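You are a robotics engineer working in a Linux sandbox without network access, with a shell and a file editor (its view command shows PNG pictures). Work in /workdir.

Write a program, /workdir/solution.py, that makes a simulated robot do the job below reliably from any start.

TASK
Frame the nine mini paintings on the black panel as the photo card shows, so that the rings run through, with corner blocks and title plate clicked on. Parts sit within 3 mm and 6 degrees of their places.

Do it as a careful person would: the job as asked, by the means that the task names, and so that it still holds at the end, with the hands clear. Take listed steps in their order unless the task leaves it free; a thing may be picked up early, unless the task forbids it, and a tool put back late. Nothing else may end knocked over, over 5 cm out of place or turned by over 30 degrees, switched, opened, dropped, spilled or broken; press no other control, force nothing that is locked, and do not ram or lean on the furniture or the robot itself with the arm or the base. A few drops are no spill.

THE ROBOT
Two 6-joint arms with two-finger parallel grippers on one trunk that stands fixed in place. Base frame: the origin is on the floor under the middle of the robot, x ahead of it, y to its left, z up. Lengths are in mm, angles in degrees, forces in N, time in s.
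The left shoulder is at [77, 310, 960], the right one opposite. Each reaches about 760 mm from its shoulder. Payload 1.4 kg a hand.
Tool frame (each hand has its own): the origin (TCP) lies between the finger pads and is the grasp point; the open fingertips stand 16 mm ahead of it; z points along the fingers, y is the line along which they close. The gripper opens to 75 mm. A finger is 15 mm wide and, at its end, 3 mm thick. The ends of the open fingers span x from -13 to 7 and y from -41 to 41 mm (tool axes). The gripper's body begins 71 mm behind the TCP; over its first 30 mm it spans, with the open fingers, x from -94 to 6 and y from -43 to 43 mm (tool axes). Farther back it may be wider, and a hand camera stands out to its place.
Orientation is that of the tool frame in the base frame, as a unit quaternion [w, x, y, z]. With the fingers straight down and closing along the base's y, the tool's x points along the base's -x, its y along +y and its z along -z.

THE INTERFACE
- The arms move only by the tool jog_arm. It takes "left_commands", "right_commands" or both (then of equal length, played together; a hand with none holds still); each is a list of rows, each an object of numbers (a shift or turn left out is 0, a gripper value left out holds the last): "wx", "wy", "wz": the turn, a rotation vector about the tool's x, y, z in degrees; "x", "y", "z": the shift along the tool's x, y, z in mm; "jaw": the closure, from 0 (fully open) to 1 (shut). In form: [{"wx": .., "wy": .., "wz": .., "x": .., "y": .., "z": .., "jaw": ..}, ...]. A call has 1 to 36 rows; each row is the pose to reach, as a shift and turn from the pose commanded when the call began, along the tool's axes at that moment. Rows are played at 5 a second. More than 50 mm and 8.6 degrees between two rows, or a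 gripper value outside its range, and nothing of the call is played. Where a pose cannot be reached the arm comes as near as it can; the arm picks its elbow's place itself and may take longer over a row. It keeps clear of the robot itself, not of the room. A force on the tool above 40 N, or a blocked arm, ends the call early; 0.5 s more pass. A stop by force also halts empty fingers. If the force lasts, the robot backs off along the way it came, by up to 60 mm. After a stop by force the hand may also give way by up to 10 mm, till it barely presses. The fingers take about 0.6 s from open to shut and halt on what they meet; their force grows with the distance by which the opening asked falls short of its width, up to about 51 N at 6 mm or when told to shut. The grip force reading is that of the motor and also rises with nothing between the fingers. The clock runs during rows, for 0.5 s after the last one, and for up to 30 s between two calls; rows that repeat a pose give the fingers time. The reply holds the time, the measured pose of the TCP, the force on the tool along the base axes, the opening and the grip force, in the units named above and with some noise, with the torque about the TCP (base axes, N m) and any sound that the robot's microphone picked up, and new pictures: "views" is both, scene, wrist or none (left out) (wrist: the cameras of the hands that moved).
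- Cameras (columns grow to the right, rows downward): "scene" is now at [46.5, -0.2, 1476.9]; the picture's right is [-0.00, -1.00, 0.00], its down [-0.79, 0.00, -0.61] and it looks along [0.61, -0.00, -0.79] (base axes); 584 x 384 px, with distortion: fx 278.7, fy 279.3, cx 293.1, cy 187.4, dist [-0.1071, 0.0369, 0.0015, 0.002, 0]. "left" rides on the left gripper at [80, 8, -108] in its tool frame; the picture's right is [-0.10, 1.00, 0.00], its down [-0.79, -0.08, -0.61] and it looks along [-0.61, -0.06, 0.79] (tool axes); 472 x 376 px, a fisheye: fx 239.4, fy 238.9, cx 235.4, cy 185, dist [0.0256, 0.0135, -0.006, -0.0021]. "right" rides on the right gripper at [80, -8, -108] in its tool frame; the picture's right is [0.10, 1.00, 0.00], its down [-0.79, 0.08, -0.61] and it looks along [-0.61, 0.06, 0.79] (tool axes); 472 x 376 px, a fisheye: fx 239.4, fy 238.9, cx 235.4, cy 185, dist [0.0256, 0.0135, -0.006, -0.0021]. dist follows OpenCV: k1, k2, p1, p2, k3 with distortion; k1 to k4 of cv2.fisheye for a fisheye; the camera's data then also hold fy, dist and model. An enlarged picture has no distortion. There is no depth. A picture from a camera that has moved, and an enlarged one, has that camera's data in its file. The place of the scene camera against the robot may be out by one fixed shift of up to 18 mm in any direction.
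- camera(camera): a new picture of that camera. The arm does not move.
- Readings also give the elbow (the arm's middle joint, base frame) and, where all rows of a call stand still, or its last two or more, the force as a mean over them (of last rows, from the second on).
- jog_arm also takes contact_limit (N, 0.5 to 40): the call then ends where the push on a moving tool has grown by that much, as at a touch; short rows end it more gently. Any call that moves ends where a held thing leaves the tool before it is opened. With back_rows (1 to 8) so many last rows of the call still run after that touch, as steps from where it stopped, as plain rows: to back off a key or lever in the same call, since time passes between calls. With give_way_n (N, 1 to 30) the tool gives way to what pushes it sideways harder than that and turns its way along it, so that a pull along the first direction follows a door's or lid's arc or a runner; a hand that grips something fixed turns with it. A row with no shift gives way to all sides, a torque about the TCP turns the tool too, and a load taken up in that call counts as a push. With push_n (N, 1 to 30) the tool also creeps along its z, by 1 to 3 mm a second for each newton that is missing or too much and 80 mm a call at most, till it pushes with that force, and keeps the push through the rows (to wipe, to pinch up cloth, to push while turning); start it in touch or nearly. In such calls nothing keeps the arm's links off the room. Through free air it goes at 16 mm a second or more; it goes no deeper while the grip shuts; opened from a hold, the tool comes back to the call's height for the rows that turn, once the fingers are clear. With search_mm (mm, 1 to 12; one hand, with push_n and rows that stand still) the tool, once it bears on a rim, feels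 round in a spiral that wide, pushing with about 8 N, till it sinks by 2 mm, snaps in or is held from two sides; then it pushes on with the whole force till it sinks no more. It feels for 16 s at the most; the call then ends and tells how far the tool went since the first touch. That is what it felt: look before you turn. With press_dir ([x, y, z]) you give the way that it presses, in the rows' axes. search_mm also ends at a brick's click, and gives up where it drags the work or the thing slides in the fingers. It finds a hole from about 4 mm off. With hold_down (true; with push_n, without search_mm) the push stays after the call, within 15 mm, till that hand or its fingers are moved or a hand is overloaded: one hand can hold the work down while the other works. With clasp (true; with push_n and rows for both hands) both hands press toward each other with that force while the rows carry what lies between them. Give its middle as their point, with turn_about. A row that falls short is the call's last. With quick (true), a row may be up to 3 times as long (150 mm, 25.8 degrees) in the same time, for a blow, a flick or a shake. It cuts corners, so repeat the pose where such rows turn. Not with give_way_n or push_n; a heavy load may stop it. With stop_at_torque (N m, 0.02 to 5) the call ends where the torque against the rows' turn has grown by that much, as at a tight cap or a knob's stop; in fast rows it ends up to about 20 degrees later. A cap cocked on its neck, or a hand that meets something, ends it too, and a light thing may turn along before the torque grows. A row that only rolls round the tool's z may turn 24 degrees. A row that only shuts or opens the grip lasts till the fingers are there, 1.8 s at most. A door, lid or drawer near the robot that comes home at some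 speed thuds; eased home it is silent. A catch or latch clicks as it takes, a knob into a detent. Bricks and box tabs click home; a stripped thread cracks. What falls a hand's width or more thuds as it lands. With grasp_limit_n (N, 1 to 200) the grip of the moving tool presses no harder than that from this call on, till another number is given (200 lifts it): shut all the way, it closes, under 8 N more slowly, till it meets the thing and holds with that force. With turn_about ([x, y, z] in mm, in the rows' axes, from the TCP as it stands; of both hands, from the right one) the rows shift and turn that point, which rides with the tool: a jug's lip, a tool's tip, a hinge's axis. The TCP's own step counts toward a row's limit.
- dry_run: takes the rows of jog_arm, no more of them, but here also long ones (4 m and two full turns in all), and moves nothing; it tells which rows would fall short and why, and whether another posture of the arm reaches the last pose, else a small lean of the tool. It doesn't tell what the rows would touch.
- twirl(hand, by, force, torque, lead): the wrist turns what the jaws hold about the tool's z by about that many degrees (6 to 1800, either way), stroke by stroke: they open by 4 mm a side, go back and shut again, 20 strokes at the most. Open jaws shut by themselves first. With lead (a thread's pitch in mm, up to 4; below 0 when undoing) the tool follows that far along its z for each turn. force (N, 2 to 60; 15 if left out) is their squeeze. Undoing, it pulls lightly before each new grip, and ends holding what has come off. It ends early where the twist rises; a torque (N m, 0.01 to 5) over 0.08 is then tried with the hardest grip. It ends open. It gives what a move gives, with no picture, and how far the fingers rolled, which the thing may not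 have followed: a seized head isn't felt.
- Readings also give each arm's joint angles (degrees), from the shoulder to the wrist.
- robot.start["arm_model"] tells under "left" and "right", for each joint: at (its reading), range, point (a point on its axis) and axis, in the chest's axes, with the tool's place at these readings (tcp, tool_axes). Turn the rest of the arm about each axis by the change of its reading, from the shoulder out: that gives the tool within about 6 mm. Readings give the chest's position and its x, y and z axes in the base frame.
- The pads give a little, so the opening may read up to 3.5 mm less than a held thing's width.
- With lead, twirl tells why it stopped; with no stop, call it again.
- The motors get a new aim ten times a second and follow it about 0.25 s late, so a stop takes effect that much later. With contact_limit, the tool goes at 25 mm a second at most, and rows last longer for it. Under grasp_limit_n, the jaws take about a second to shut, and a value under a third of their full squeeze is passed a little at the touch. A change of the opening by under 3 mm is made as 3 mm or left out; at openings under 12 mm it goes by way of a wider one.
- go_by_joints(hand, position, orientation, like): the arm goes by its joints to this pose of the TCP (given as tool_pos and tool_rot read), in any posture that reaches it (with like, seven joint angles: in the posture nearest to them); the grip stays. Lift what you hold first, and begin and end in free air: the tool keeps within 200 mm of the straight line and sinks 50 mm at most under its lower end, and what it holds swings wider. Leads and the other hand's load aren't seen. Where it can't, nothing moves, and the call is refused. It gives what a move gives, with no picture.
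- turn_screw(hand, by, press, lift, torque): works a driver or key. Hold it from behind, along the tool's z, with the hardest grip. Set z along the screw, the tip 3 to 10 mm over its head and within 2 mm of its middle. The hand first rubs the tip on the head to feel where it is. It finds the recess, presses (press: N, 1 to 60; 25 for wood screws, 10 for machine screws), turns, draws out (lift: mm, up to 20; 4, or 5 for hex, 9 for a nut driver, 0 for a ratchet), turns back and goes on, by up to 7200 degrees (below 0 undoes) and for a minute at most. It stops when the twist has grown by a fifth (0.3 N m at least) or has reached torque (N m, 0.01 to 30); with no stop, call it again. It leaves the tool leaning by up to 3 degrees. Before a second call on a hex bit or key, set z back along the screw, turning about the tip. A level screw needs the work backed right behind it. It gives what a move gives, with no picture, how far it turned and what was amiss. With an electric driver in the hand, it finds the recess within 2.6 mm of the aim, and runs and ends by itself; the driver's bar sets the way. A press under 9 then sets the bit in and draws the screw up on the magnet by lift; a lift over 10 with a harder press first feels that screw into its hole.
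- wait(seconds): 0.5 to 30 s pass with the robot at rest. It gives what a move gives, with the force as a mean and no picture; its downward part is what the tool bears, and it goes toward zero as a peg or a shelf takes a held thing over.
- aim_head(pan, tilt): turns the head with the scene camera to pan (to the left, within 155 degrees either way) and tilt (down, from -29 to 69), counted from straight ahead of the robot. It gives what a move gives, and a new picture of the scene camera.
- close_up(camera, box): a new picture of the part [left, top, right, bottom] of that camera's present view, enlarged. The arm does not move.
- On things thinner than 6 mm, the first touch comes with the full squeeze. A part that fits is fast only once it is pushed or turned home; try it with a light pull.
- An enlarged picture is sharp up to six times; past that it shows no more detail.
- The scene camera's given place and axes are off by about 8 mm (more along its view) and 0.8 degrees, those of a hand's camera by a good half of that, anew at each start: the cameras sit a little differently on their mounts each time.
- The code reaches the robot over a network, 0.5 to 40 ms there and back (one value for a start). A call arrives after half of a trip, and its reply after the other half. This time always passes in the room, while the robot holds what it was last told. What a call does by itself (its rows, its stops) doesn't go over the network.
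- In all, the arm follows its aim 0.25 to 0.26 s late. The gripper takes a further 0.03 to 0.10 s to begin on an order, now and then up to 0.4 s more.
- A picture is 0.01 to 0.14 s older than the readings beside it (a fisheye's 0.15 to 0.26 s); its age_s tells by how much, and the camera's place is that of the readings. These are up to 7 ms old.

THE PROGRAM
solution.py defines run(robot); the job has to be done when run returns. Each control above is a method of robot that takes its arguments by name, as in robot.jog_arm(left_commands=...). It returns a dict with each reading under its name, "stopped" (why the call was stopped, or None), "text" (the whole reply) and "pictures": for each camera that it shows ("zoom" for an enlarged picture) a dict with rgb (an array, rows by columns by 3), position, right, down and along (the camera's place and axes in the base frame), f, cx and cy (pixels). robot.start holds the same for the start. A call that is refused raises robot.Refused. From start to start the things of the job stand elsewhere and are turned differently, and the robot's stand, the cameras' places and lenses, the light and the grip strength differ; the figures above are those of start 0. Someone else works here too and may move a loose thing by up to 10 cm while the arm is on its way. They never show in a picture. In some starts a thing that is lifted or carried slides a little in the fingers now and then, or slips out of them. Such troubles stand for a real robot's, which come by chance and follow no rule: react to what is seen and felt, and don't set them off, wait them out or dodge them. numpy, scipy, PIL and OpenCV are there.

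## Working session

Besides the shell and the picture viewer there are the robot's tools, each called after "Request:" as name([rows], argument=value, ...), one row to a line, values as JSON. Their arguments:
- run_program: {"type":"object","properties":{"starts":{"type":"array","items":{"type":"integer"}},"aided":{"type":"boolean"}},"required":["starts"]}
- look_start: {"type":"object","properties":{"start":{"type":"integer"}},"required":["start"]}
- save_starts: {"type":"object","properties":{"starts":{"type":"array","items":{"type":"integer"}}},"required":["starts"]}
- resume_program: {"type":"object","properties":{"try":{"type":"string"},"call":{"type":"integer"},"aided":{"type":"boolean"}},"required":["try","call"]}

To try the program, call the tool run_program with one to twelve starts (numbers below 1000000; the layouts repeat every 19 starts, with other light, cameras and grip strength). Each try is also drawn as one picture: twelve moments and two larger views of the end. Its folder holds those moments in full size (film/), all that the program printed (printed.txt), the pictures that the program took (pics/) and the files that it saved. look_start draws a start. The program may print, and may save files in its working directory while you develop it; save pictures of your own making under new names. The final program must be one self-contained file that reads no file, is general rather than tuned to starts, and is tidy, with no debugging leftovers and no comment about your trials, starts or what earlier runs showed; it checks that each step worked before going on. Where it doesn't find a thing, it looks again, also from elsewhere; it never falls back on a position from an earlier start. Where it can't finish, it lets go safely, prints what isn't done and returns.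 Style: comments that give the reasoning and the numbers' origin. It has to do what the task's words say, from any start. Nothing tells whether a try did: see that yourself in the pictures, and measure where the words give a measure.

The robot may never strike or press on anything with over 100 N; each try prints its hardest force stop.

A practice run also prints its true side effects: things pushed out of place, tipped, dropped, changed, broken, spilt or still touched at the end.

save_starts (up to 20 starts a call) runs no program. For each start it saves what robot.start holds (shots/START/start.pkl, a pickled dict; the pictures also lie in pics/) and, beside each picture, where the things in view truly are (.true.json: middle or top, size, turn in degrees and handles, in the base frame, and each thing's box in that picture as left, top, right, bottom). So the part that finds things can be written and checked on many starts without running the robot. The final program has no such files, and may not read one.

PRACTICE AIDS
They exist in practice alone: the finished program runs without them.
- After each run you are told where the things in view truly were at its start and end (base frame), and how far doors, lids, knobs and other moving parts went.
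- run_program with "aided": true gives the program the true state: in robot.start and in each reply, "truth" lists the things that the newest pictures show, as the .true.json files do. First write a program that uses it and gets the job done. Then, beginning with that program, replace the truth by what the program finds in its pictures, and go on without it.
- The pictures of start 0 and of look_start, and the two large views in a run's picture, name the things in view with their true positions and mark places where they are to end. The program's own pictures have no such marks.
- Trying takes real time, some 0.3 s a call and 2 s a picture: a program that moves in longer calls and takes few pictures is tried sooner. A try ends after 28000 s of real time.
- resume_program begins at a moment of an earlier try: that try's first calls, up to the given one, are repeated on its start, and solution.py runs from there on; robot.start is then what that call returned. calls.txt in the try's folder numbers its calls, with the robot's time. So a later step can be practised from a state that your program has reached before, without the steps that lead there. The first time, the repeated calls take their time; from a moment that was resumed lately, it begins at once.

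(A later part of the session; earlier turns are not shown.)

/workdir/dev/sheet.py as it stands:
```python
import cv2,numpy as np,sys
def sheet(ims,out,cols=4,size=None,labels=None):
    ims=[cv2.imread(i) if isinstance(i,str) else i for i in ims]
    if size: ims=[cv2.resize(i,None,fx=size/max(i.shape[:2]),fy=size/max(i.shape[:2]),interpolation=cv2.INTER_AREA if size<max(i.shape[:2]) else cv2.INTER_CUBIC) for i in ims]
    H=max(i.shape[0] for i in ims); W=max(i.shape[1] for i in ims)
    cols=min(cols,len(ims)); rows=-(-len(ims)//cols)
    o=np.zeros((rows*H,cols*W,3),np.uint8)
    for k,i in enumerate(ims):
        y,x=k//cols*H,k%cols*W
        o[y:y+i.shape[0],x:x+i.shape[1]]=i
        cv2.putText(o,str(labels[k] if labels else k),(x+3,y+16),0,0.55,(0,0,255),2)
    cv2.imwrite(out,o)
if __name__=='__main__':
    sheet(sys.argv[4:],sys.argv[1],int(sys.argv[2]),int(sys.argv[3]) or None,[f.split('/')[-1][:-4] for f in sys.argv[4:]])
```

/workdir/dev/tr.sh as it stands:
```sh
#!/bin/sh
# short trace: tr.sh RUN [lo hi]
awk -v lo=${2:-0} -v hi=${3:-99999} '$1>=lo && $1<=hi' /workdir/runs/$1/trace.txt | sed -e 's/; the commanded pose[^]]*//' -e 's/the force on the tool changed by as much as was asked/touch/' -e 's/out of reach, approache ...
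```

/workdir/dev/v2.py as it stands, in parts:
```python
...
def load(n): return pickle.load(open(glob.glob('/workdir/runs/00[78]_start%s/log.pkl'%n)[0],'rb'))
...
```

```bash
cd /workdir && dev/tr.sh 034_start88 611 647 | cut -c1-200; python3 - <<'P'
import pickle
L=pickle.load(open('runs/034_start88/log.pkl','rb'))['log']
for i in range(610,646):
    e=L[i]; r=e['reply']
    if e['name']=='close_up': continue
    c=e['args'].get('left_commands')
    print(i+1,e['name'],r.get('left_tool_pos'),r.get('left_wrist_force'),r.get('left_joint angles'),c and len(c),c and {k:round(v,1) for k,v in c[-1].items()})
P
ls runs/034_start88/ov | awk -F_ '$1>610 && $1<650'
```

```text
 611 731 PRESS corner block True
 611 731 STEP painting 4 [783.3 275.3 739.1] left cost 7.5 lean 0 seat None (array([-90., -0., -0.]), 10.0)
 615 742 loc pain s0.84 n142/1 arm [ 0.3 -0.6 0.6 -0.2 -0.2 -0. ] thing [-0.3 1.7 -0. 0.1 0. 0.1]
 618 744 loc pain s0.83 n141/1 arm [ 0.1 -0.1 0. -0.1 -0. -0. ] thing [-0.3 0.2 -0. 0.1 0. 0.1]
 619 746 lower short -0.6 F [-2.7 -1.3 0.4]
 628 756 survey 18 new ['painting 4'] panel [468.6 44.8 750.7] -83.7 edge [318. 44.1 739.1]
 628 756 home pa6:0.76/0.2/0.4 pa8:0.77/1.1/0.3 pa2:0.72/0.9/0.1 pa4:0.96/0.6/0.1 pa0:0.96/0.2/0.2 pa5:0.89/0.2/0.2 pa1:0.76/0.5/0.1 ra0:0.85/0.3/0.1 ra2:0.81/0.3/0.0 ra1
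 628 756 REVISIT rail 1
 631 764 loc panel s0.70 n504/1 arm [ 0.2 -0.3 0.1 0.1 0.1 0. ] thing [-0. 0.1 -0. -0. -0. -0. ]
 631 764 SITS rail True s0.99 n66/3 0.99[ 0. -0.1 -0.6 0. 0. -0.1] 0.99[ 0. -0.1 -0.6 0. 0. -0.1] 0.99[ 0. -0.1 -0.6 0. 0. -0.1]
 631 764 STEP painting 4 [784.7 275.1 739.1] left cost 7.5 lean 0 seat None (array([-90., -0., -0.]), 10.0)
 634 769 loc pain s0.88 n100/1 arm [ 0. -0.5 -0. -0.2 0.1 -0. ] thing [ 0. 1.4 -0. 0. -0. 0.5]
 637 774 loc pain s0.84 n143/1 arm [ 0.2 -0.1 0.6 -0.1 -0.1 0. ] thing [-0.3 0.2 -0.1 0.1 0. 0. ]
 638 775 lower short 0.9 F [ 3.2 -0.2 0.1]
 647 785 survey 18 new ['painting 4'] panel [468.7 44.8 750.7] -83.7 edge [318. 44.1 739.1]
 647 785 home pa6:0.74/0.2/0.4 pa8:0.77/1.1/0.3 pa2:0.72/0.9/0.1 pa4:0.96/0.6/0.1 pa0:0.96/0.2/0.2 pa5:0.89/0.2/0.2 pa1:0.76/0.5/0.1 ra0:0.85/0.3/0.1 ra2:0.82/0.3/0.0
 647 785 STEP painting 4 [785.8 274.9 739.1] left cost 7.5 lean 0 seat None (array([-90., -0., -0.]), 10.0)
611 jog_arm [101.5, 564.3, 959.0] [-0.4, 0.5, 0.2] [-79.9, 7.9, 0.0, 100.8, 70.5, 90.2, -6.9] None None
612 jog_arm [101.5, 564.2, 958.9] [-0.8, -0.8, -0.3] [-79.8, 7.9, 0.0, 100.8, 70.5, 90.2, -6.9] None None
613 jog_arm [737.5, 277.0, 794.7] [-1.9, 0.5, -0.4] [-2.0, 69.9, 0.0, 54.5, 8.8, 89.2, 86.1] 23 {'x': 87.2, 'y': -693.0, 'z': 162.2, 'wx': 46.2, 'wy': -7.8, 'wz': -14.5, 'jaw': 1.0}
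614 wait [737.5, 277.1, 794.8] [-1.4, -0.3, 0.1] [-2.0, 69.9, 0.0, 54.5, 8.8, 89.2, 86.1] None None
616 jog_arm [736.1, 277.9, 781.5] [-0.7, 0.7, 0.4] [-2.1, 71.2, 0.0, 55.1, 7.0, 89.2, 86.1] 2 {'x': -1.8, 'y': 10.8, 'z': 9.5, 'wx': -0.2, 'wy': -0.3, 'wz': 0.0}
617 wait [736.1, 277.9, 781.5] [0.4, -0.6, 0.5] [-2.1, 71.2, 0.0, 55.1, 7.0, 89.2, 86.1] None None
619 jog_arm [737.2, 279.5, 773.4] [-2.7, -1.3, 0.4] [-2.0, 72.6, 0.0, 53.9, 7.2, 89.7, 86.1] 3 {'x': -1.6, 'y': 5.2, 'z': 5.7, 'wx': -0.2, 'wy': -0.4, 'wz': -0.0}
620 jog_arm [646.5, 278.2, 761.2] [0.1, -0.7, -1.2] [-2.3, 55.5, 0.0, 93.6, -15.2, 89.5, 86.1] 20 {'x': 2.0, 'y': 69.2, 'z': -58.4, 'wx': 0.0, 'wy': 0.0, 'wz': 0.0}
621 jog_arm [647.2, 276.8, 789.2] [0.4, -0.9, -0.6] [-2.2, 51.4, 0.0, 93.8, -11.1, 89.5, 86.1] 5 {'x': 0.4, 'y': -19.7, 'z': -18.9, 'wx': -0.4, 'wy': 0.0, 'wz': -0.2}
622 jog_arm [101.8, 558.7, 960.9] [-0.6, -1.5, 0.0] [-79.5, 6.3, 0.0, 102.2, 70.3, 90.5, -6.4] 19 {'x': -283.7, 'y': 269.0, 'z': -505.7, 'wx': -45.5, 'wy': 7.9, 'wz': 14.9}
629 jog_arm [354.5, 144.9, 818.5] [0.4, 0.6, 0.7] [24.2, 29.4, 0.0, 105.5, 43.9, 90.1, 28.2] 15 {'x': 324.3, 'y': -365.3, 'z': 134.9, 'wx': 2.0, 'wy': -0.1, 'wz': 69.1, 'jaw': 0.5}
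630 wait [354.4, 145.0, 818.5] [0.7, 0.4, -0.1] [24.2, 29.4, 0.0, 105.5, 43.9, 90.1, 28.2] None None
632 jog_arm [738.7, 276.1, 943.5] [-2.9, -0.7, -0.1] [-1.9, 61.8, 0.0, 36.5, 34.4, 89.2, 85.8] 15 {'x': -394.6, 'y': 104.4, 'z': -118.5, 'wx': 35.0, 'wy': -35.4, 'wz': -78.9, 'jaw': 1.0}
633 wait [738.4, 276.3, 943.3] [-2.0, 0.1, -0.4] [-1.9, 62.0, 0.0, 36.1, 34.9, 89.3, 85.8] None None
635 jog_arm [738.1, 279.5, 779.6] [-0.8, 0.3, 1.6] [-2.1, 71.9, 0.0, 54.2, 7.3, 89.4, 86.1] 15 {'x': 4.6, 'y': 119.2, 'z': 112.2, 'wx': -0.1, 'wy': -0.6, 'wz': -0.4}
636 wait [738.0, 279.5, 779.6] [-0.2, 0.7, 0.3] [-2.1, 71.9, 0.0, 54.2, 7.3, 89.4, 86.1] None None
638 jog_arm [739.1, 279.8, 774.6] [3.2, -0.2, 0.1] [-2.1, 72.7, 0.0, 53.9, 6.6, 89.7, 86.4] 2 {'x': 0.5, 'y': 4.6, 'z': 4.1, 'wx': -0.1, 'wy': -0.1, 'wz': -0.1}
639 jog_arm [648.0, 278.3, 761.5] [2.7, 0.1, -1.3] [-2.3, 55.7, 0.0, 93.6, -15.7, 89.6, 86.6] 20 {'x': 1.4, 'y': 69.1, 'z': -58.5, 'wx': 0.0, 'wy': 0.0, 'wz': 0.0}
640 jog_arm [648.2, 278.9, 788.8] [0.1, 0.0, -0.5] [-2.3, 51.6, 0.0, 93.8, -11.5, 89.6, 86.5] 5 {'x': -0.6, 'y': -20.2, 'z': -19.3, 'wx': -0.2, 'wy': -0.0, 'wz': -0.4}
641 jog_arm [99.5, 561.5, 957.8] [-0.7, -1.6, 0.1] [-80.0, 7.1, 0.0, 101.9, 69.9, 90.2, -7.2] 19 {'x': -286.3, 'y': 264.4, 'z': -506.8, 'wx': -45.8, 'wy': 8.1, 'wz': 15.4}
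0615_pain.jpg
0618_pain.jpg
0628_survey.jpg
0631_insprail.jpg
0631_panel.jpg
0634_pain.jpg
0637_pain.jpg
0647_survey.jpg
```

```bash
cd /workdir/runs && python3 ../dev/sheet.py ../view/a.jpg 2 780 034_start79/ov/0892_survey.jpg 034_start79/ov/0858_survey.jpg 034_start79/ov/0843_survey.jpg 034_start79/ov/0853_survey.jpg; grep -n -B6 -A3 "TROUBLE" 034_start79/trace.txt | cut -c1-170
```

```text
443- 659   798   loc pain s0.81 n164/1 arm [ 0.2 -0.1  0.9 -0.2  0.1  0. ] thing [-0.7  0.4 -0.1  0.1 -0.1 -0.4]
444- 662   800   loc pain s0.80 n167/1 arm [ 0.   0.  -0.2 -0.2  0.1  0. ] thing [-0.  -0.2  0.   0.1 -0.1 -0.1]
445- 663   802   lower short 0.3 F [-1.4  0.4  1.4]
446- 664   804   shut 50 49.4
447- 667   806   load s0.83 n170/9 [-0.3  0.2 -0.   0.1  0.1  0.1] w 49.4
448- 668   809    ! ['stopped in row 9 (left hand): the held thing left the tool; the commanded pose is now the measured one']
449: 668   809 TROUBLE stopped in row 9 (left hand): the held thing left the tool; the commanded pose is now the measured one
450- 676   815 survey 17 new [] panel [515.2 -84.6 764.9] -90.5 edge [262.7 -83.4 753.3]
451- 676   815   home pa3:0.76/0.4/0.1 pa8:0.62/0.4/0.4 pa1:0.74/0.4/0.4 pa5:0.65/0.2/0.7 pa0:0.77/0.2/0.1 pa4:0.92/0.9/0.4 pa2:0.65/0.7/0.3 pa6:0.76/0.5/0.3 ra2:0.88/0.4
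452- 681   825   loc panel s0.82 n119/1 arm [ 0.3 -1.7  1.1 -0.5 -0.2 -0.3] thing [ 0.  0. -0.  0.  0.  0.]
```

View /workdir/view/a.jpg

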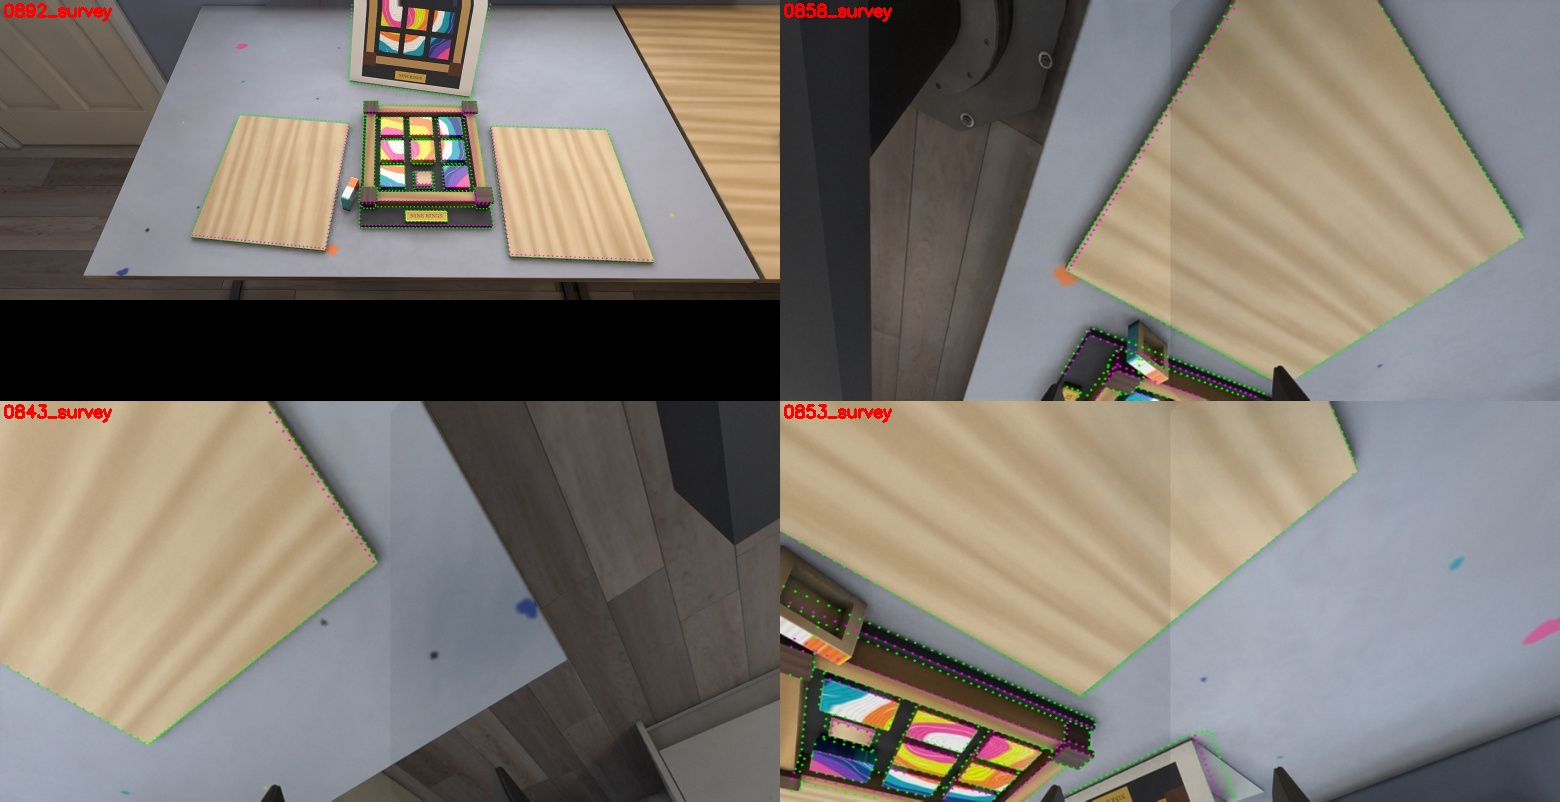

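```bash
cd /workdir/runs && python3 ../dev/sheet.py ../view/a.jpg 4 390 034_start88/ov/0615_pain.jpg 034_start88/ov/0618_pain.jpg 034_start88/ov/0637_pain.jpg $(ls 034_start93/ov/10[345]*pain.jpg); grep -l "array(" */trace.txt | while read f; do echo $f; grep -E "STEP.*array" $f | head -4 | cut -c1-150; done | head -70
```

```text
009_start41/trace.txt
010_start41/trace.txt
016_start47/trace.txt
 684   842 STEP rail [ 729.1 -574.6  736.3] right cost 10.5 lean 0 seat None (array([-60.,  -0.,  -0.]), 10.0) real 1152
016_start50/trace.txt
 732   898 STEP corner block [ 774.6 -160.2  741.7] right cost 11.3 lean 0 seat None (array([-77.8, -77.8,  -0. ]), 10.0) real 1311
016_start52/trace.txt
 653   772 STEP painting 1 [747.4 257.7 739.5] left cost 6.0 lean 0 seat None (array([-90.,  -0.,  -0.]), 10.0) real 1038
017_start48/trace.txt
 547   682 STEP rail [ 637.2 -358.7  760.4] right cost 6.5 lean 0 seat None (array([ 96.6, -25.9,   0. ]), 0) real 1120
017_start49/trace.txt
 668   814 STEP title plate [ 683.3 -396.4  747.7] right cost 20.1 lean 0 seat None (array([40.,  0.,  0.]), 0) real 1315
 694   850 STEP title plate [ 703.9 -387.3  747.7] right cost 4.5 lean 0 seat None (array([-38.6,  10.4,  -0. ]), 10.0) real 1358
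 717   882 STEP title plate [ 675.5 -383.5  747.7] right cost 5.1 lean 0 seat None (array([ 38.6, -10.4,   0. ]), 0) real 1400
027_start55/trace.txt
 631   772 STEP corner block [664.1 -39.6 772.2] right cost 7.0 lean 0 seat None (array([-14.1, -14.1,  -0. ]), 10.0) real 999
 756   931 STEP painting 8 [756.2 329.5 759. ] left cost 8.3 lean 0 seat None (array([-67.6, -18.1,  -0. ]), 10.0) real 1206
 772   950 STEP painting 8 [753.6 330.2 759. ] left cost 8.2 lean 0 seat None (array([-77.9, -45. ,  -0. ]), 10.0) real 1233
031_start76/trace.txt
 269   321 STEP corner block [461.4  71.6 758.7] left cost 2.1 lean 0 seat None (array([-0., 20., -0.]), 10.0) real 482
032_start66/trace.txt
 661   807 STEP rail [ 716.1 -564.4  761. ] right cost 10.6 lean 0 seat None (array([-60.,  -0.,  -0.]), 10.0) real 1141
032_start71/trace.txt
 726   870 STEP painting 1 [730.  250.4 732.6] left cost 6.1 lean 0 seat None (array([-90.,  -0.,  -0.]), 10.0) real 1248
034_start86/trace.txt
 515   626 STEP rail [ 642.1 -350.1  742.1] right cost 6.7 lean 0 seat None (array([ 96.6, -25.9,   0. ]), 0) real 917
034_start87/trace.txt
 671   824 STEP title plate [ 689.4 -390.9  733.8] right cost 21.5 lean 0 seat None (array([50.,  0.,  0.]), 0) real 1177
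 688   850 STEP title plate [ 710.3 -383.4  733.8] right cost 4.5 lean 0 seat None (array([-29. ,   7.8,  -0. ]), 10.0) real 1205
034_start88/trace.txt
 611   731 STEP painting 4 [783.3 275.3 739.1] left cost 7.5 lean 0 seat None (array([-90.,  -0.,  -0.]), 10.0) real 1078
 631   764 STEP painting 4 [784.7 275.1 739.1] left cost 7.5 lean 0 seat None (array([-90.,  -0.,  -0.]), 10.0) real 1114
 647   785 STEP painting 4 [785.8 274.9 739.1] left cost 7.5 lean 0 seat None (array([-90.,  -0.,  -0.]), 10.0) real 1145
 663   812 STEP painting 4 [784.6 274.6 739.1] left cost 7.5 lean 0 seat None (array([-90.,  -0.,  -0.]), 10.0) real 1173
034_start93/trace.txt
 829   986 STEP corner block [671.6 -27.  752.8] right cost 8.2 lean 0 seat None (array([-19.3,  -5.2,  -0. ]), 10.0) real 1431
 872  1035 STEP corner block [657.9 -32.2 752.9] right cost 8.6 lean 0 seat None (array([-7.1, -7.1, -0. ]), 10.0) real 1493
1036  1240 STEP painting 8 [760.2 343.1 739.7] left cost 8.7 lean 0 seat None (array([-67.6, -18.1,  -0. ]), 10.0) real 1895
1052  1261 STEP painting 8 [770.5 341.8 739.7] left cost 8.3 lean 0 seat None (array([-86.9, -23.3,  -0. ]), 10.0) real 1921
```

View /workdir/view/a.jpg

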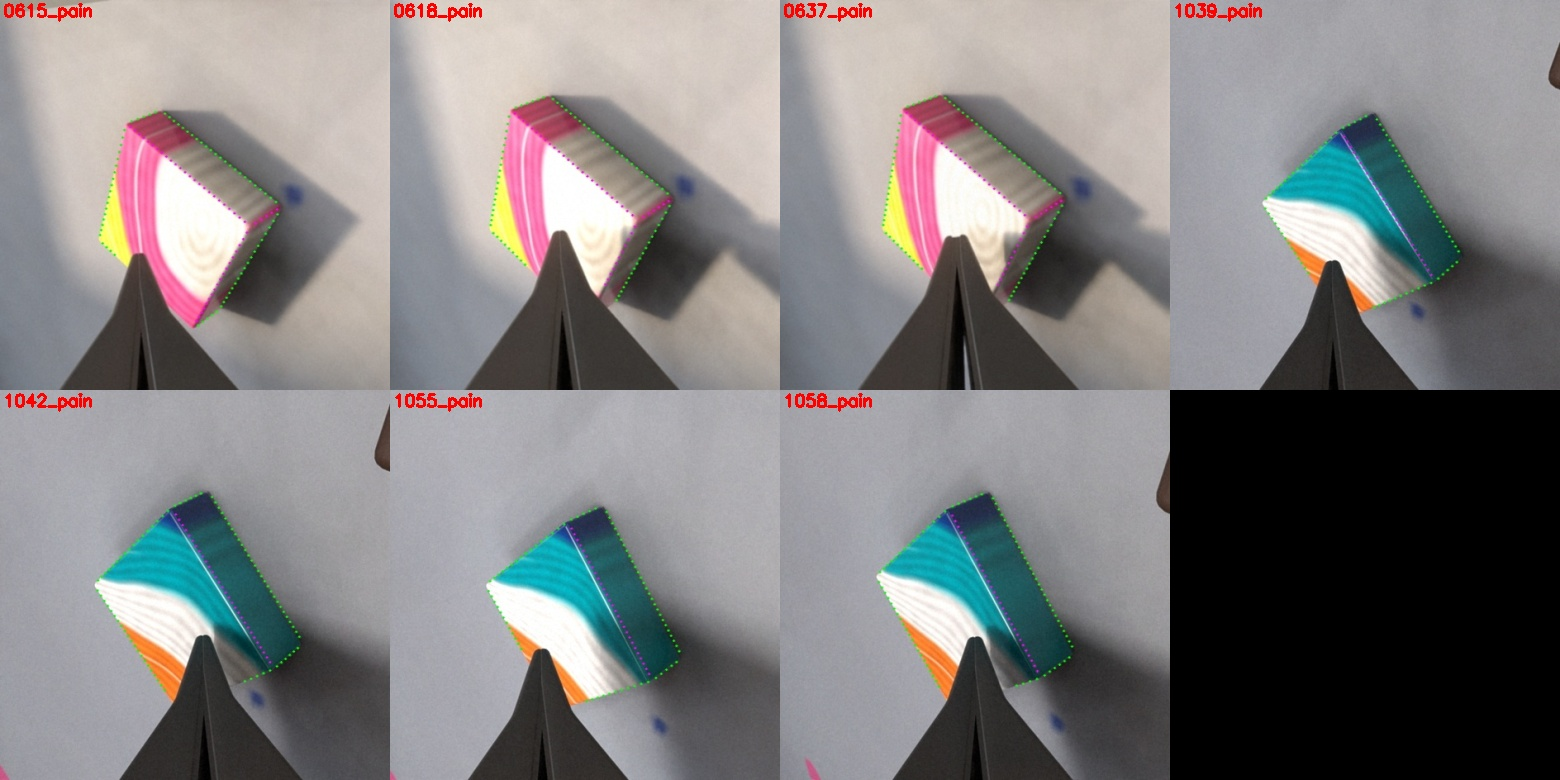

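```bash
cd /workdir && wc -l src/*.py && cat build.sh && cat src/50_plan.py
```

```text
   260 src/10_geometry.py
   157 src/15_models.py
   245 src/20_vision.py
   286 src/30_arm.py
    86 src/40_card.py
   519 src/45_bench.py
   347 src/50_plan.py
    56 src/55_head.py
   485 src/60_hands.py
   211 src/70_job.py
  2652 total
#!/bin/sh
# ./build.sh      -> final solution.py ; ./build.sh dbg -> with tracing
cd /workdir
python3 - "$@" <<'P'
import glob,sys
s='\n\n'.join(open(f).read().strip('\n')+'\n' for f in sorted(glob.glob('src/*.py')))
if len(sys.argv)>1:
    s+='\n\nimport time,pickle\n'+open('dev/dbg.py').read()
    for f in sys.argv[2:]: s+='\n'+open(f).read()
open('solution.py','w').write(s)
P
# ----------------------------------------------------------------------------
# Planning: which hand takes a part how, and where it has to be set down on
# the way. Costs are in rough units of risk; a fresh grip costs REGRIP.
# ----------------------------------------------------------------------------

REGRIP = 4.0
HOVER = 40.0            # a hand has to reach this far above each grip, too
LEANS = np.arange(-40, 56, 5)
CORNER_DROP = 4.0       # a corner block is let go this high, as the fingertips come down on the rails


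class Grasp:
    """A tool pose in a thing's frame. A lean above zero lowers the camera."""

    def __init__(self, frame, width, lean, cost=0.0, fit_to_seat=True):
        self.frame, self.width, self.lean, self.cost, self.fit_to_seat = frame, width, lean, cost, fit_to_seat


def pinch(height, depth, floor, lean):
    """The tool with its tips `depth` past a point on the z axis, but no lower than `floor`."""
    sin, cos = abs(math.sin(math.radians(lean))), math.cos(math.radians(lean))
    half = (FINGER_FRONT - FINGER[-1][1]) / 2
    if cos > 0.3:
        depth = min(depth, (height - floor - half * sin) / cos)
    return shift(z=height) @ turn(y=180 - lean) @ shift(half - FINGER_FRONT, 0, depth - FINGER_TIP)


def all_grasps():
    """Grips across the middle for exact work, and off the middle for things at the end of the reach."""
    grasps = {kind: [] for kind in KINDS}
    for lean in LEANS:
        for yaw, (offset, floor, cost) in itertools.product((0, 90, 180, 270), ((0, 4, 0), (0, 9, 2), (-16, 4, 2))):
            frame = turn(z=yaw) @ shift(offset) @ pinch(9.5, 7, floor, lean)
            grasps[PAINTING].append(Grasp(frame, 50, lean, cost, offset == 0))
        for yaw, offset in itertools.product((0, 180), (0, -26, 26)):
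            frame = turn(z=yaw) @ shift(offset) @ pinch(7.5, 5, 2.5, lean)
            grasps[PLATE].append(Grasp(frame, 22, lean, abs(offset) / 12, offset == 0))
        # 25 mm off the middle of a rail, its near end comes into the camera's view.
        for yaw, offset in itertools.product((0, 180), (-80, -55, -25, 15, 55, 80)):
            frame = turn(z=yaw) @ shift(offset) @ pinch(19, 6, 10, lean)
            cost = abs(offset + 25) / 50 + (offset / 60) ** 2
            grasps[RAIL].append(Grasp(frame, 20, lean, cost))
            if abs(lean) <= 30 and lean % 10 == 0:  # for a rail on its side, or upside down
                along = turn(z=yaw) @ shift(offset)
                sideways = shift(z=13) @ turn(x=-90) @ along @ pinch(6, 4, 0.5, lean)
                grasps[RAIL] += [Grasp(sideways, 26, lean, cost, False),
                                 Grasp(turn(x=180) @ along @ pinch(-4, 5, -10, lean), 20, lean, cost, False)]
    for lean, yaw in itertools.product(range(-175, 181, 5), (0, 90, 180, 270)):
        if lean % 10 == 0 or abs(lean) < 60:
            grasps[CORNER].append(Grasp(turn(z=yaw) @ pinch(30.75, 9, 0, lean), 34, lean, 0, False))
        if -15 <= lean <= 35:  # the camera sees the stem, and the tips stay high enough over the rails
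            grasps[CORNER].append(Grasp(turn(z=yaw) @ pinch(30.75, 9, 22.5, lean), 34, lean, 0.1))
        if 30 <= lean < 60:
            grasps[CORNER].append(Grasp(turn(z=yaw) @ shift(-10) @ pinch(30.75, 9, 0, lean), 34, lean, 1.5, False))
    return grasps


GRASPS = all_grasps()


@functools.lru_cache(maxsize=None)
def hand_points(opening):
    """The fingers' ends, whose place is well known, and the rest of the hand."""
    points = gripper_points(opening)
    return points[points[:, 2] > -30], points[points[:, 2] <= -30]


def clear_of(terrain, tools, opening, margin):
    """Whether the hand can come down to these poses. Its body needs more room than its tips."""
    tips, body = (transform(tools, points) for points in hand_points(round(opening)))
    return (terrain.gap(tips, margin) > 0) & (terrain.gap(body, 3 + 3 * margin) > 4 * margin)


def crowding(terrain, tools, width):
    """Nothing where 8 mm are free beside each finger, too much where there are not even 3."""
    return np.where(clear_of(terrain, tools, width + 6, 1), 1.2 * ~clear_of(terrain, tools, width + 16, 3), np.inf)


def angles_to(tools, other):
    return np.degrees(np.arccos(np.clip(((tools[..., :3, :3] * other[:3, :3]).sum(axis=(-1, -2)) - 1) / 2, -1, 1)))


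def strain(arm, tools):
    """The cost of these poses for an arm: near its limits it cannot correct its aim."""
    read = shift(*-arm.errors[10:13]) @ tools
    room = np.minimum(Posture(arm.base, read).room, Posture(arm.base, shift(z=HOVER) @ read).room + 2)
    lean = np.degrees(np.arccos(np.clip(-tools[..., 2, 2], -1, 1)))
    costs = np.where(room < 3, np.inf, np.maximum(14 - room, 0) ** 2 / 40 + (lean / 30) ** 2)
    for failure in arm.failures:  # what has failed is not the first choice again
        near = np.linalg.norm(tools[..., :2, 3] - failure[:2, 3], axis=-1) < 25
        costs = costs + near * (0.7 + 1.5 * (angles_to(tools, failure) < 15))
    return costs


def grasp_costs(arms, terrain, frame, grasps):
    """The cost of each grasp on a thing at this pose, one row for each arm."""
    tools = frame @ np.array([grasp.frame for grasp in grasps])
    costs = np.array([strain(arm, tools) for arm in arms])
    widths = np.array([grasp.width for grasp in grasps])
    for width in set(widths):
        some = np.flatnonzero((widths == width) & (costs < np.inf).any(axis=0))
        costs[:, some] += crowding(terrain, tools[some], width)
    return costs


class Step:
    """One pick and put, or one nudge. The goal is given in the panel's frame if it is a seat."""

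    def __init__(self, cost, part, arm=None, grasp=None, goal=None, seat=None, rest=None, push=None):
        self.cost, self.part, self.arm, self.grasp = cost, part, arm, grasp
        self.goal, self.seat, self.rest, self.push = goal, seat, rest, push


class Spots:
    """Level places with room around them, and the ways to set one part down there."""

    def __init__(self, arms, bench, part, kept_free):
        kind, self.arms, self.grasps = part.kind, arms, GRASPS[part.kind]
        self.terrain, taken = bench.terrain(part), Terrain(bench.things(part) + kept_free, bench.level)
        places = table_grid(0, 35).reshape(-1, 3)
        places = places[bench.within(places, 45) & (places[:, 0] < 640)]
        self.held, self.rest, risks = [], [], []
        for (held, rest), yaw in itertools.product(kind.drops, range(0, 360, 30)):
            room = 0 if np.allclose(held, rest) else 2.5  # for the finger under a part that is to tip over
            held, rest = (self.grounded(kind, turn(z=yaw) @ frame) for frame in (held, rest))
            points = places[:, None] + transform(held, kind.skin[::3])
            level = taken.at(points, -6).min(axis=1)
            fine = ((taken.at(points, 9).max(axis=1) < level + 0.5) & (level < bench.level + BOARD_THICKNESS + 0.5)
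                    & bench.within(points, 12).all(axis=1))
            for (x, y, _), z in zip(places[fine], level[fine]):
                self.held.append(shift(x, y, z + room) @ held)
                self.rest.append(shift(x, y, z) @ rest)
                # Tipping over is less sure than setting down, and by the edge a slip ends on the floor.
                risks.append(REGRIP * (2 if room else 1) + max(110 - bench.from_edge(self.rest[-1][:3, 3]), 0) / 30)
        self.risks = np.float32(risks)
        self.put, self.take = (self.rough_costs(frames) for frames in (self.held, self.rest))
        self.checked = set()

    @staticmethod
    def grounded(kind, frame):
        frame = frame @ shift(*-kind.middle)
        return shift(z=-transform(frame, kind.skin)[:, 2].min()) @ frame

    def rough_costs(self, frames):
        """Costs by place, arm and grasp, with only the table top in the way."""
        grips = np.array([grasp.frame for grasp in self.grasps])
        bodies = np.array([transform(grasp.frame, hand_points(grasp.width + 6)[1]) for grasp in self.grasps])
        costs = np.full((len(frames), len(self.arms), len(grips)), np.inf, np.float32)
        for tilt, indices in itertools.groupby(range(len(frames)), lambda index: tuple(frames[index][2, :3].round(3))):
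            some, able = np.array(list(indices)), np.flatnonzero((bodies @ tilt).min(axis=1) > -20)
            for chunk in np.array_split(some, 1 + len(some) // 400):
                tools = np.array([frames[index] for index in chunk])[:, None] @ grips[able]
                for row, arm in enumerate(self.arms):
                    costs[chunk[:, None], row, able] = strain(arm, tools)
        return costs

    def check(self, index):
        """Puts the true costs of a place in for its rough ones. Tells whether that was done before."""
        if index in self.checked:
            return True
        self.checked.add(index)
        self.put[index], self.take[index] = (grasp_costs(self.arms, self.terrain, frames[index], self.grasps)
                                             for frames in (self.held, self.rest))
        return False

    def route(self, first, last, stops):
        """The cheapest way with this many stops: its cost, and its first arm, grasp and place.

        `first` and `last` hold the costs of taking the part and of seating it, by arm and
        grasp. Without `last` the way ends at its last stop.
        """
        own = np.array([grasp.cost for grasp in self.grasps], np.float32)
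        while self.held:
            ahead, choices = last, []
            for _ in range(stops):
                takes = self.take + own + (0 if ahead is None else np.float32(ahead))
                takes = takes.reshape(len(takes), -1)
                onward = self.put + (takes.min(axis=1) + self.risks)[:, None, None]
                ahead = onward.min(axis=0)
                choices.append((onward.argmin(axis=0), takes.argmin(axis=1)))
            total = first + ahead
            grip, places = total.argmin(), []
            if total.min() == np.inf:
                break
            for place_for, grip_for in reversed(choices):
                places.append(place_for.flat[grip])
                grip = grip_for[places[-1]]
            if all([self.check(place) for place in places]):
                return (total.min(), *np.unravel_index(total.argmin(), total.shape), places[0])
        return np.inf, 0, 0, None


class Nudge:
    """A stroke of the shut fingers that moves a part along the table. With a pivot it swings the part."""

    PRESS = 10.0    # sent this much too low, the leaning hand presses with about 3 N

    def __init__(self, tools, way, press, pivot, cost):
        self.tools, self.way, self.press, self.pivot, self.cost = np.array(tools), way, press, pivot, cost
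        self.lever = None if pivot is None else np.cross(self.tools[0, :3] @ (0, 0, FINGER_TIP, 1) - pivot, way)[2]
        self.longest = 120 if pivot is None else int(min(120, 0.8 * abs(self.lever)))

    def motion(self, distance):
        if self.pivot is None:
            return shift(*self.way * distance)
        return turn_about((0, 0, math.degrees(distance / self.lever)), self.pivot)


def nudges(part, bearing, terrain):
    """The strokes for fingers that lean along this bearing.

    Rolled a quarter turn, the camera is clear of the table at any lean, and the hand
    reaches 60 mm farther than it can grip. It draws a part by pressing on its far top
    edge, which also keeps it from toppling, or a flat one by pressing on its top. A long
    part is swung by drawing or pushing one of its ends.
    """
    ahead, aside, _ = rotation((0, 0, bearing)).T
    points, middle = transform(part.pose, part.kind.skin), part.middle()
    across = (points - middle) @ aside
    lengthy = part.kind in (RAIL, PLATE) and np.ptp(across) > 0.8 * part.kind.size[0]
    for share in (0, -0.42, 0.42, -0.25, 0.25) if lengthy else [0]:
        line = share * np.ptp(across)
        under = points[np.abs(across - line) < 8]
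        under = under + np.outer(line - (under - middle) @ aside, aside)
        near = under[(under @ ahead).argmin()]
        pivot = points[(across * share).argmin()] if share else None
        hooks, tops, pokes = [], [], []
        for lean, roll in itertools.product(range(20, 66, 5), (-90, 90)):
            axes = turn(z=bearing) @ turn(y=180 - lean)

            def placed(point, thickness, back):
                return shift(*point) @ axes @ shift(-thickness, 0, back - FINGER_TIP) @ turn(z=roll)

            # A finger is 2.9 mm thick at its tip and tapers by 9 degrees, so 4.2 mm at 8 mm behind it.
            if lean >= 40:
                hooks.append(placed(under[(under @ (axes @ turn(y=-9))[:3, 0]).argmin()], 4.2, 8))
                tops.append(placed((*(near + 14 * ahead)[:2], under[:, 2].max()), 2.9, 0))
            pokes.append(placed((*(near - 10 * ahead)[:2], terrain.at(near) + 2.5), 2.9, 0))
        if abs(share) != 0.25:
            yield Nudge(hooks, -ahead, Nudge.PRESS, pivot, 0)
        if part.kind is PAINTING:
            yield Nudge(tops, -ahead, Nudge.PRESS, pivot, 2)
        if part.kind is not CORNER:
            yield Nudge(pokes, ahead, 0, pivot, 1)


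class Planner:
    """The next step for the bench as it stands."""

    def __init__(self, bench, arms, sweep=None):
        self.bench, self.arms, self.kept_free = bench, arms, [(sweep, np.eye(4))] if sweep else []
        self.seatings = {}
        # Seats are judged with the frame finished, so that the order of the work blocks none.
        beside = [(part.shape, part.pose) for part in bench.lying() if not bench.on_panel(part)]
        seated = [(kind.shape, bench.panel @ seat) for kind in KINDS for seat in kind.seats]
        self.finished = Terrain(bench.fixtures() + beside + seated, bench.level)

    def takings(self, part):
        """The costs of taking a part, by arm and grasp. One that is held has only the grip that it has."""
        grasps = GRASPS[part.kind]
        if part.grip:
            return np.array([[0 if (arm, grasp) == part.grip else np.inf for grasp in grasps] for arm in self.arms])
        return grasp_costs(self.arms, self.bench.terrain(part), part.pose, grasps) + [grasp.cost for grasp in grasps]

    def seating(self, kind, seat):
        """The ways in which a part fits this seat: (costs by arm and grasp, seat, pose)."""
        if (kind, seat) not in self.seatings:
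            grasps, lift = GRASPS[kind], shift(z=CORNER_DROP if kind is CORNER else 0)
            # The lower the camera, the flatter it sees the seat.
            extra = [(grasp.lean / (20 if grasp.lean > 0 else 35)) ** 2 if grasp.fit_to_seat and -25 <= grasp.lean <= 35
                     else np.inf for grasp in grasps]
            frames = [kind.seats[seat] @ turn(z=yaw) for yaw in range(0, 360, kind.same)]
            self.seatings[kind, seat] = [
                (grasp_costs(self.arms, self.finished, lift @ self.bench.panel @ frame, grasps) + extra, seat, frame)
                for frame in frames]
        return self.seatings[kind, seat]

    def endings(self, part, seats):
        return [way for seat in seats for way in self.seating(part.kind, seat)]

    def direct(self, part, seats):
        """The best way to bring a part to one of these seats with one grip."""
        first, best = self.takings(part), Step(np.inf, part)
        for last, seat, frame in self.endings(part, seats):
            total = first + last
            if total.min() < best.cost:
                arm, grasp = np.unravel_index(total.argmin(), total.shape)
                best = Step(total.min(), part, self.arms[arm], GRASPS[part.kind][grasp], frame, seat)
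        return best

    def staged(self, part, seats=()):
        """The first step of the best way by places on the table: to one of these seats, or only aside."""
        first, best, aside = self.takings(part), Step(np.inf, part), not seats
        last = None if aside else np.min([costs for costs, _, _ in self.endings(part, seats)], axis=0)
        if first.min() < np.inf and (aside or last.min() < np.inf):
            spots = Spots(self.arms, self.bench, part, self.kept_free)
            for stops in (1,) if aside else (1, 2, 3):
                if first.min() + stops * REGRIP < best.cost:
                    cost, arm, grasp, place = spots.route(first, last, stops)
                    if cost < best.cost:
                        best = Step(cost, part, self.arms[arm], GRASPS[part.kind][grasp],
                                    spots.held[place], rest=spots.rest[place])
        return best

    def awkwardness(self, part, terrain, frame):
        """The cost of the best grip on a part at this pose. Where there is none, it grows with the reach that lacks."""
        grasps = GRASPS[part.kind]
        costs = grasp_costs(self.arms, terrain, frame, grasps) + [grasp.cost for grasp in grasps]
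        tools = frame @ np.array([grasp.frame for grasp in grasps])
        room = max(Posture(arm.base, tools[tools[:, 2, 2] < -0.75]).room.max() for arm in self.arms)
        return min(costs.min(), 15 + max(3 - room, 0) / 2)

    def nudged(self, part):
        """The best way to move a part along the table to where it can be gripped, or nearer to that."""
        terrain, points = self.bench.terrain(part), transform(part.pose, part.kind.skin)
        best, now = Step(np.inf, part), self.awkwardness(part, terrain, part.pose)
        ground = terrain.at(points).max() + 1
        for nudge in (nudge for bearing in range(-120, 121, 15) for nudge in nudges(part, bearing, terrain)):
            costs = np.array([strain(arm, nudge.tools) for arm in self.arms])
            for distance in range(0, nudge.longest + 1, 10):
                tools, motion = shift(*nudge.way * distance) @ nudge.tools, nudge.motion(distance)
                able = clear_of(terrain, tools, 0, 1) & np.isfinite([strain(arm, tools) for arm in self.arms])
                costs, moved = np.where(able, costs, np.inf), transform(motion, points)
                if (costs.min() >= best.cost or terrain.at(moved, min(distance // 10, 3)).max() > ground
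                        or self.bench.from_edge(moved).min() < 20):
                    break
                then = self.awkwardness(part, terrain, motion @ part.pose)
                cost = costs.min() + nudge.cost + then + distance / 60
                if then < now - 1 and cost < best.cost:
                    arm, index = np.unravel_index(costs.argmin(), costs.shape)
                    best = Step(cost, part, self.arms[arm], Grasp(inverse(part.pose) @ nudge.tools[index], 0, 0),
                                rest=motion @ part.pose, push=(nudge.way * distance, nudge.press))
        return best

    def next_step(self, parts, seats_for, aside=False, limit=np.inf):
        """The cheapest pick and put for one of these parts, or None. The easy ones go first and make room."""
        for step in sorted((self.direct(part, seats_for(part)) for part in parts), key=lambda step: step.cost):
            seats = seats_for(step.part)
            if step.cost > REGRIP + 1 and (seats or aside):
                step = min(step, self.staged(step.part, () if aside else seats), key=lambda step: step.cost)
            if step.cost < limit:
                return step
        return None

    def next_nudge(self, parts):
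        step = min(map(self.nudged, parts), key=lambda step: step.cost, default=None)
        return step if step and step.cost < np.inf else None
```

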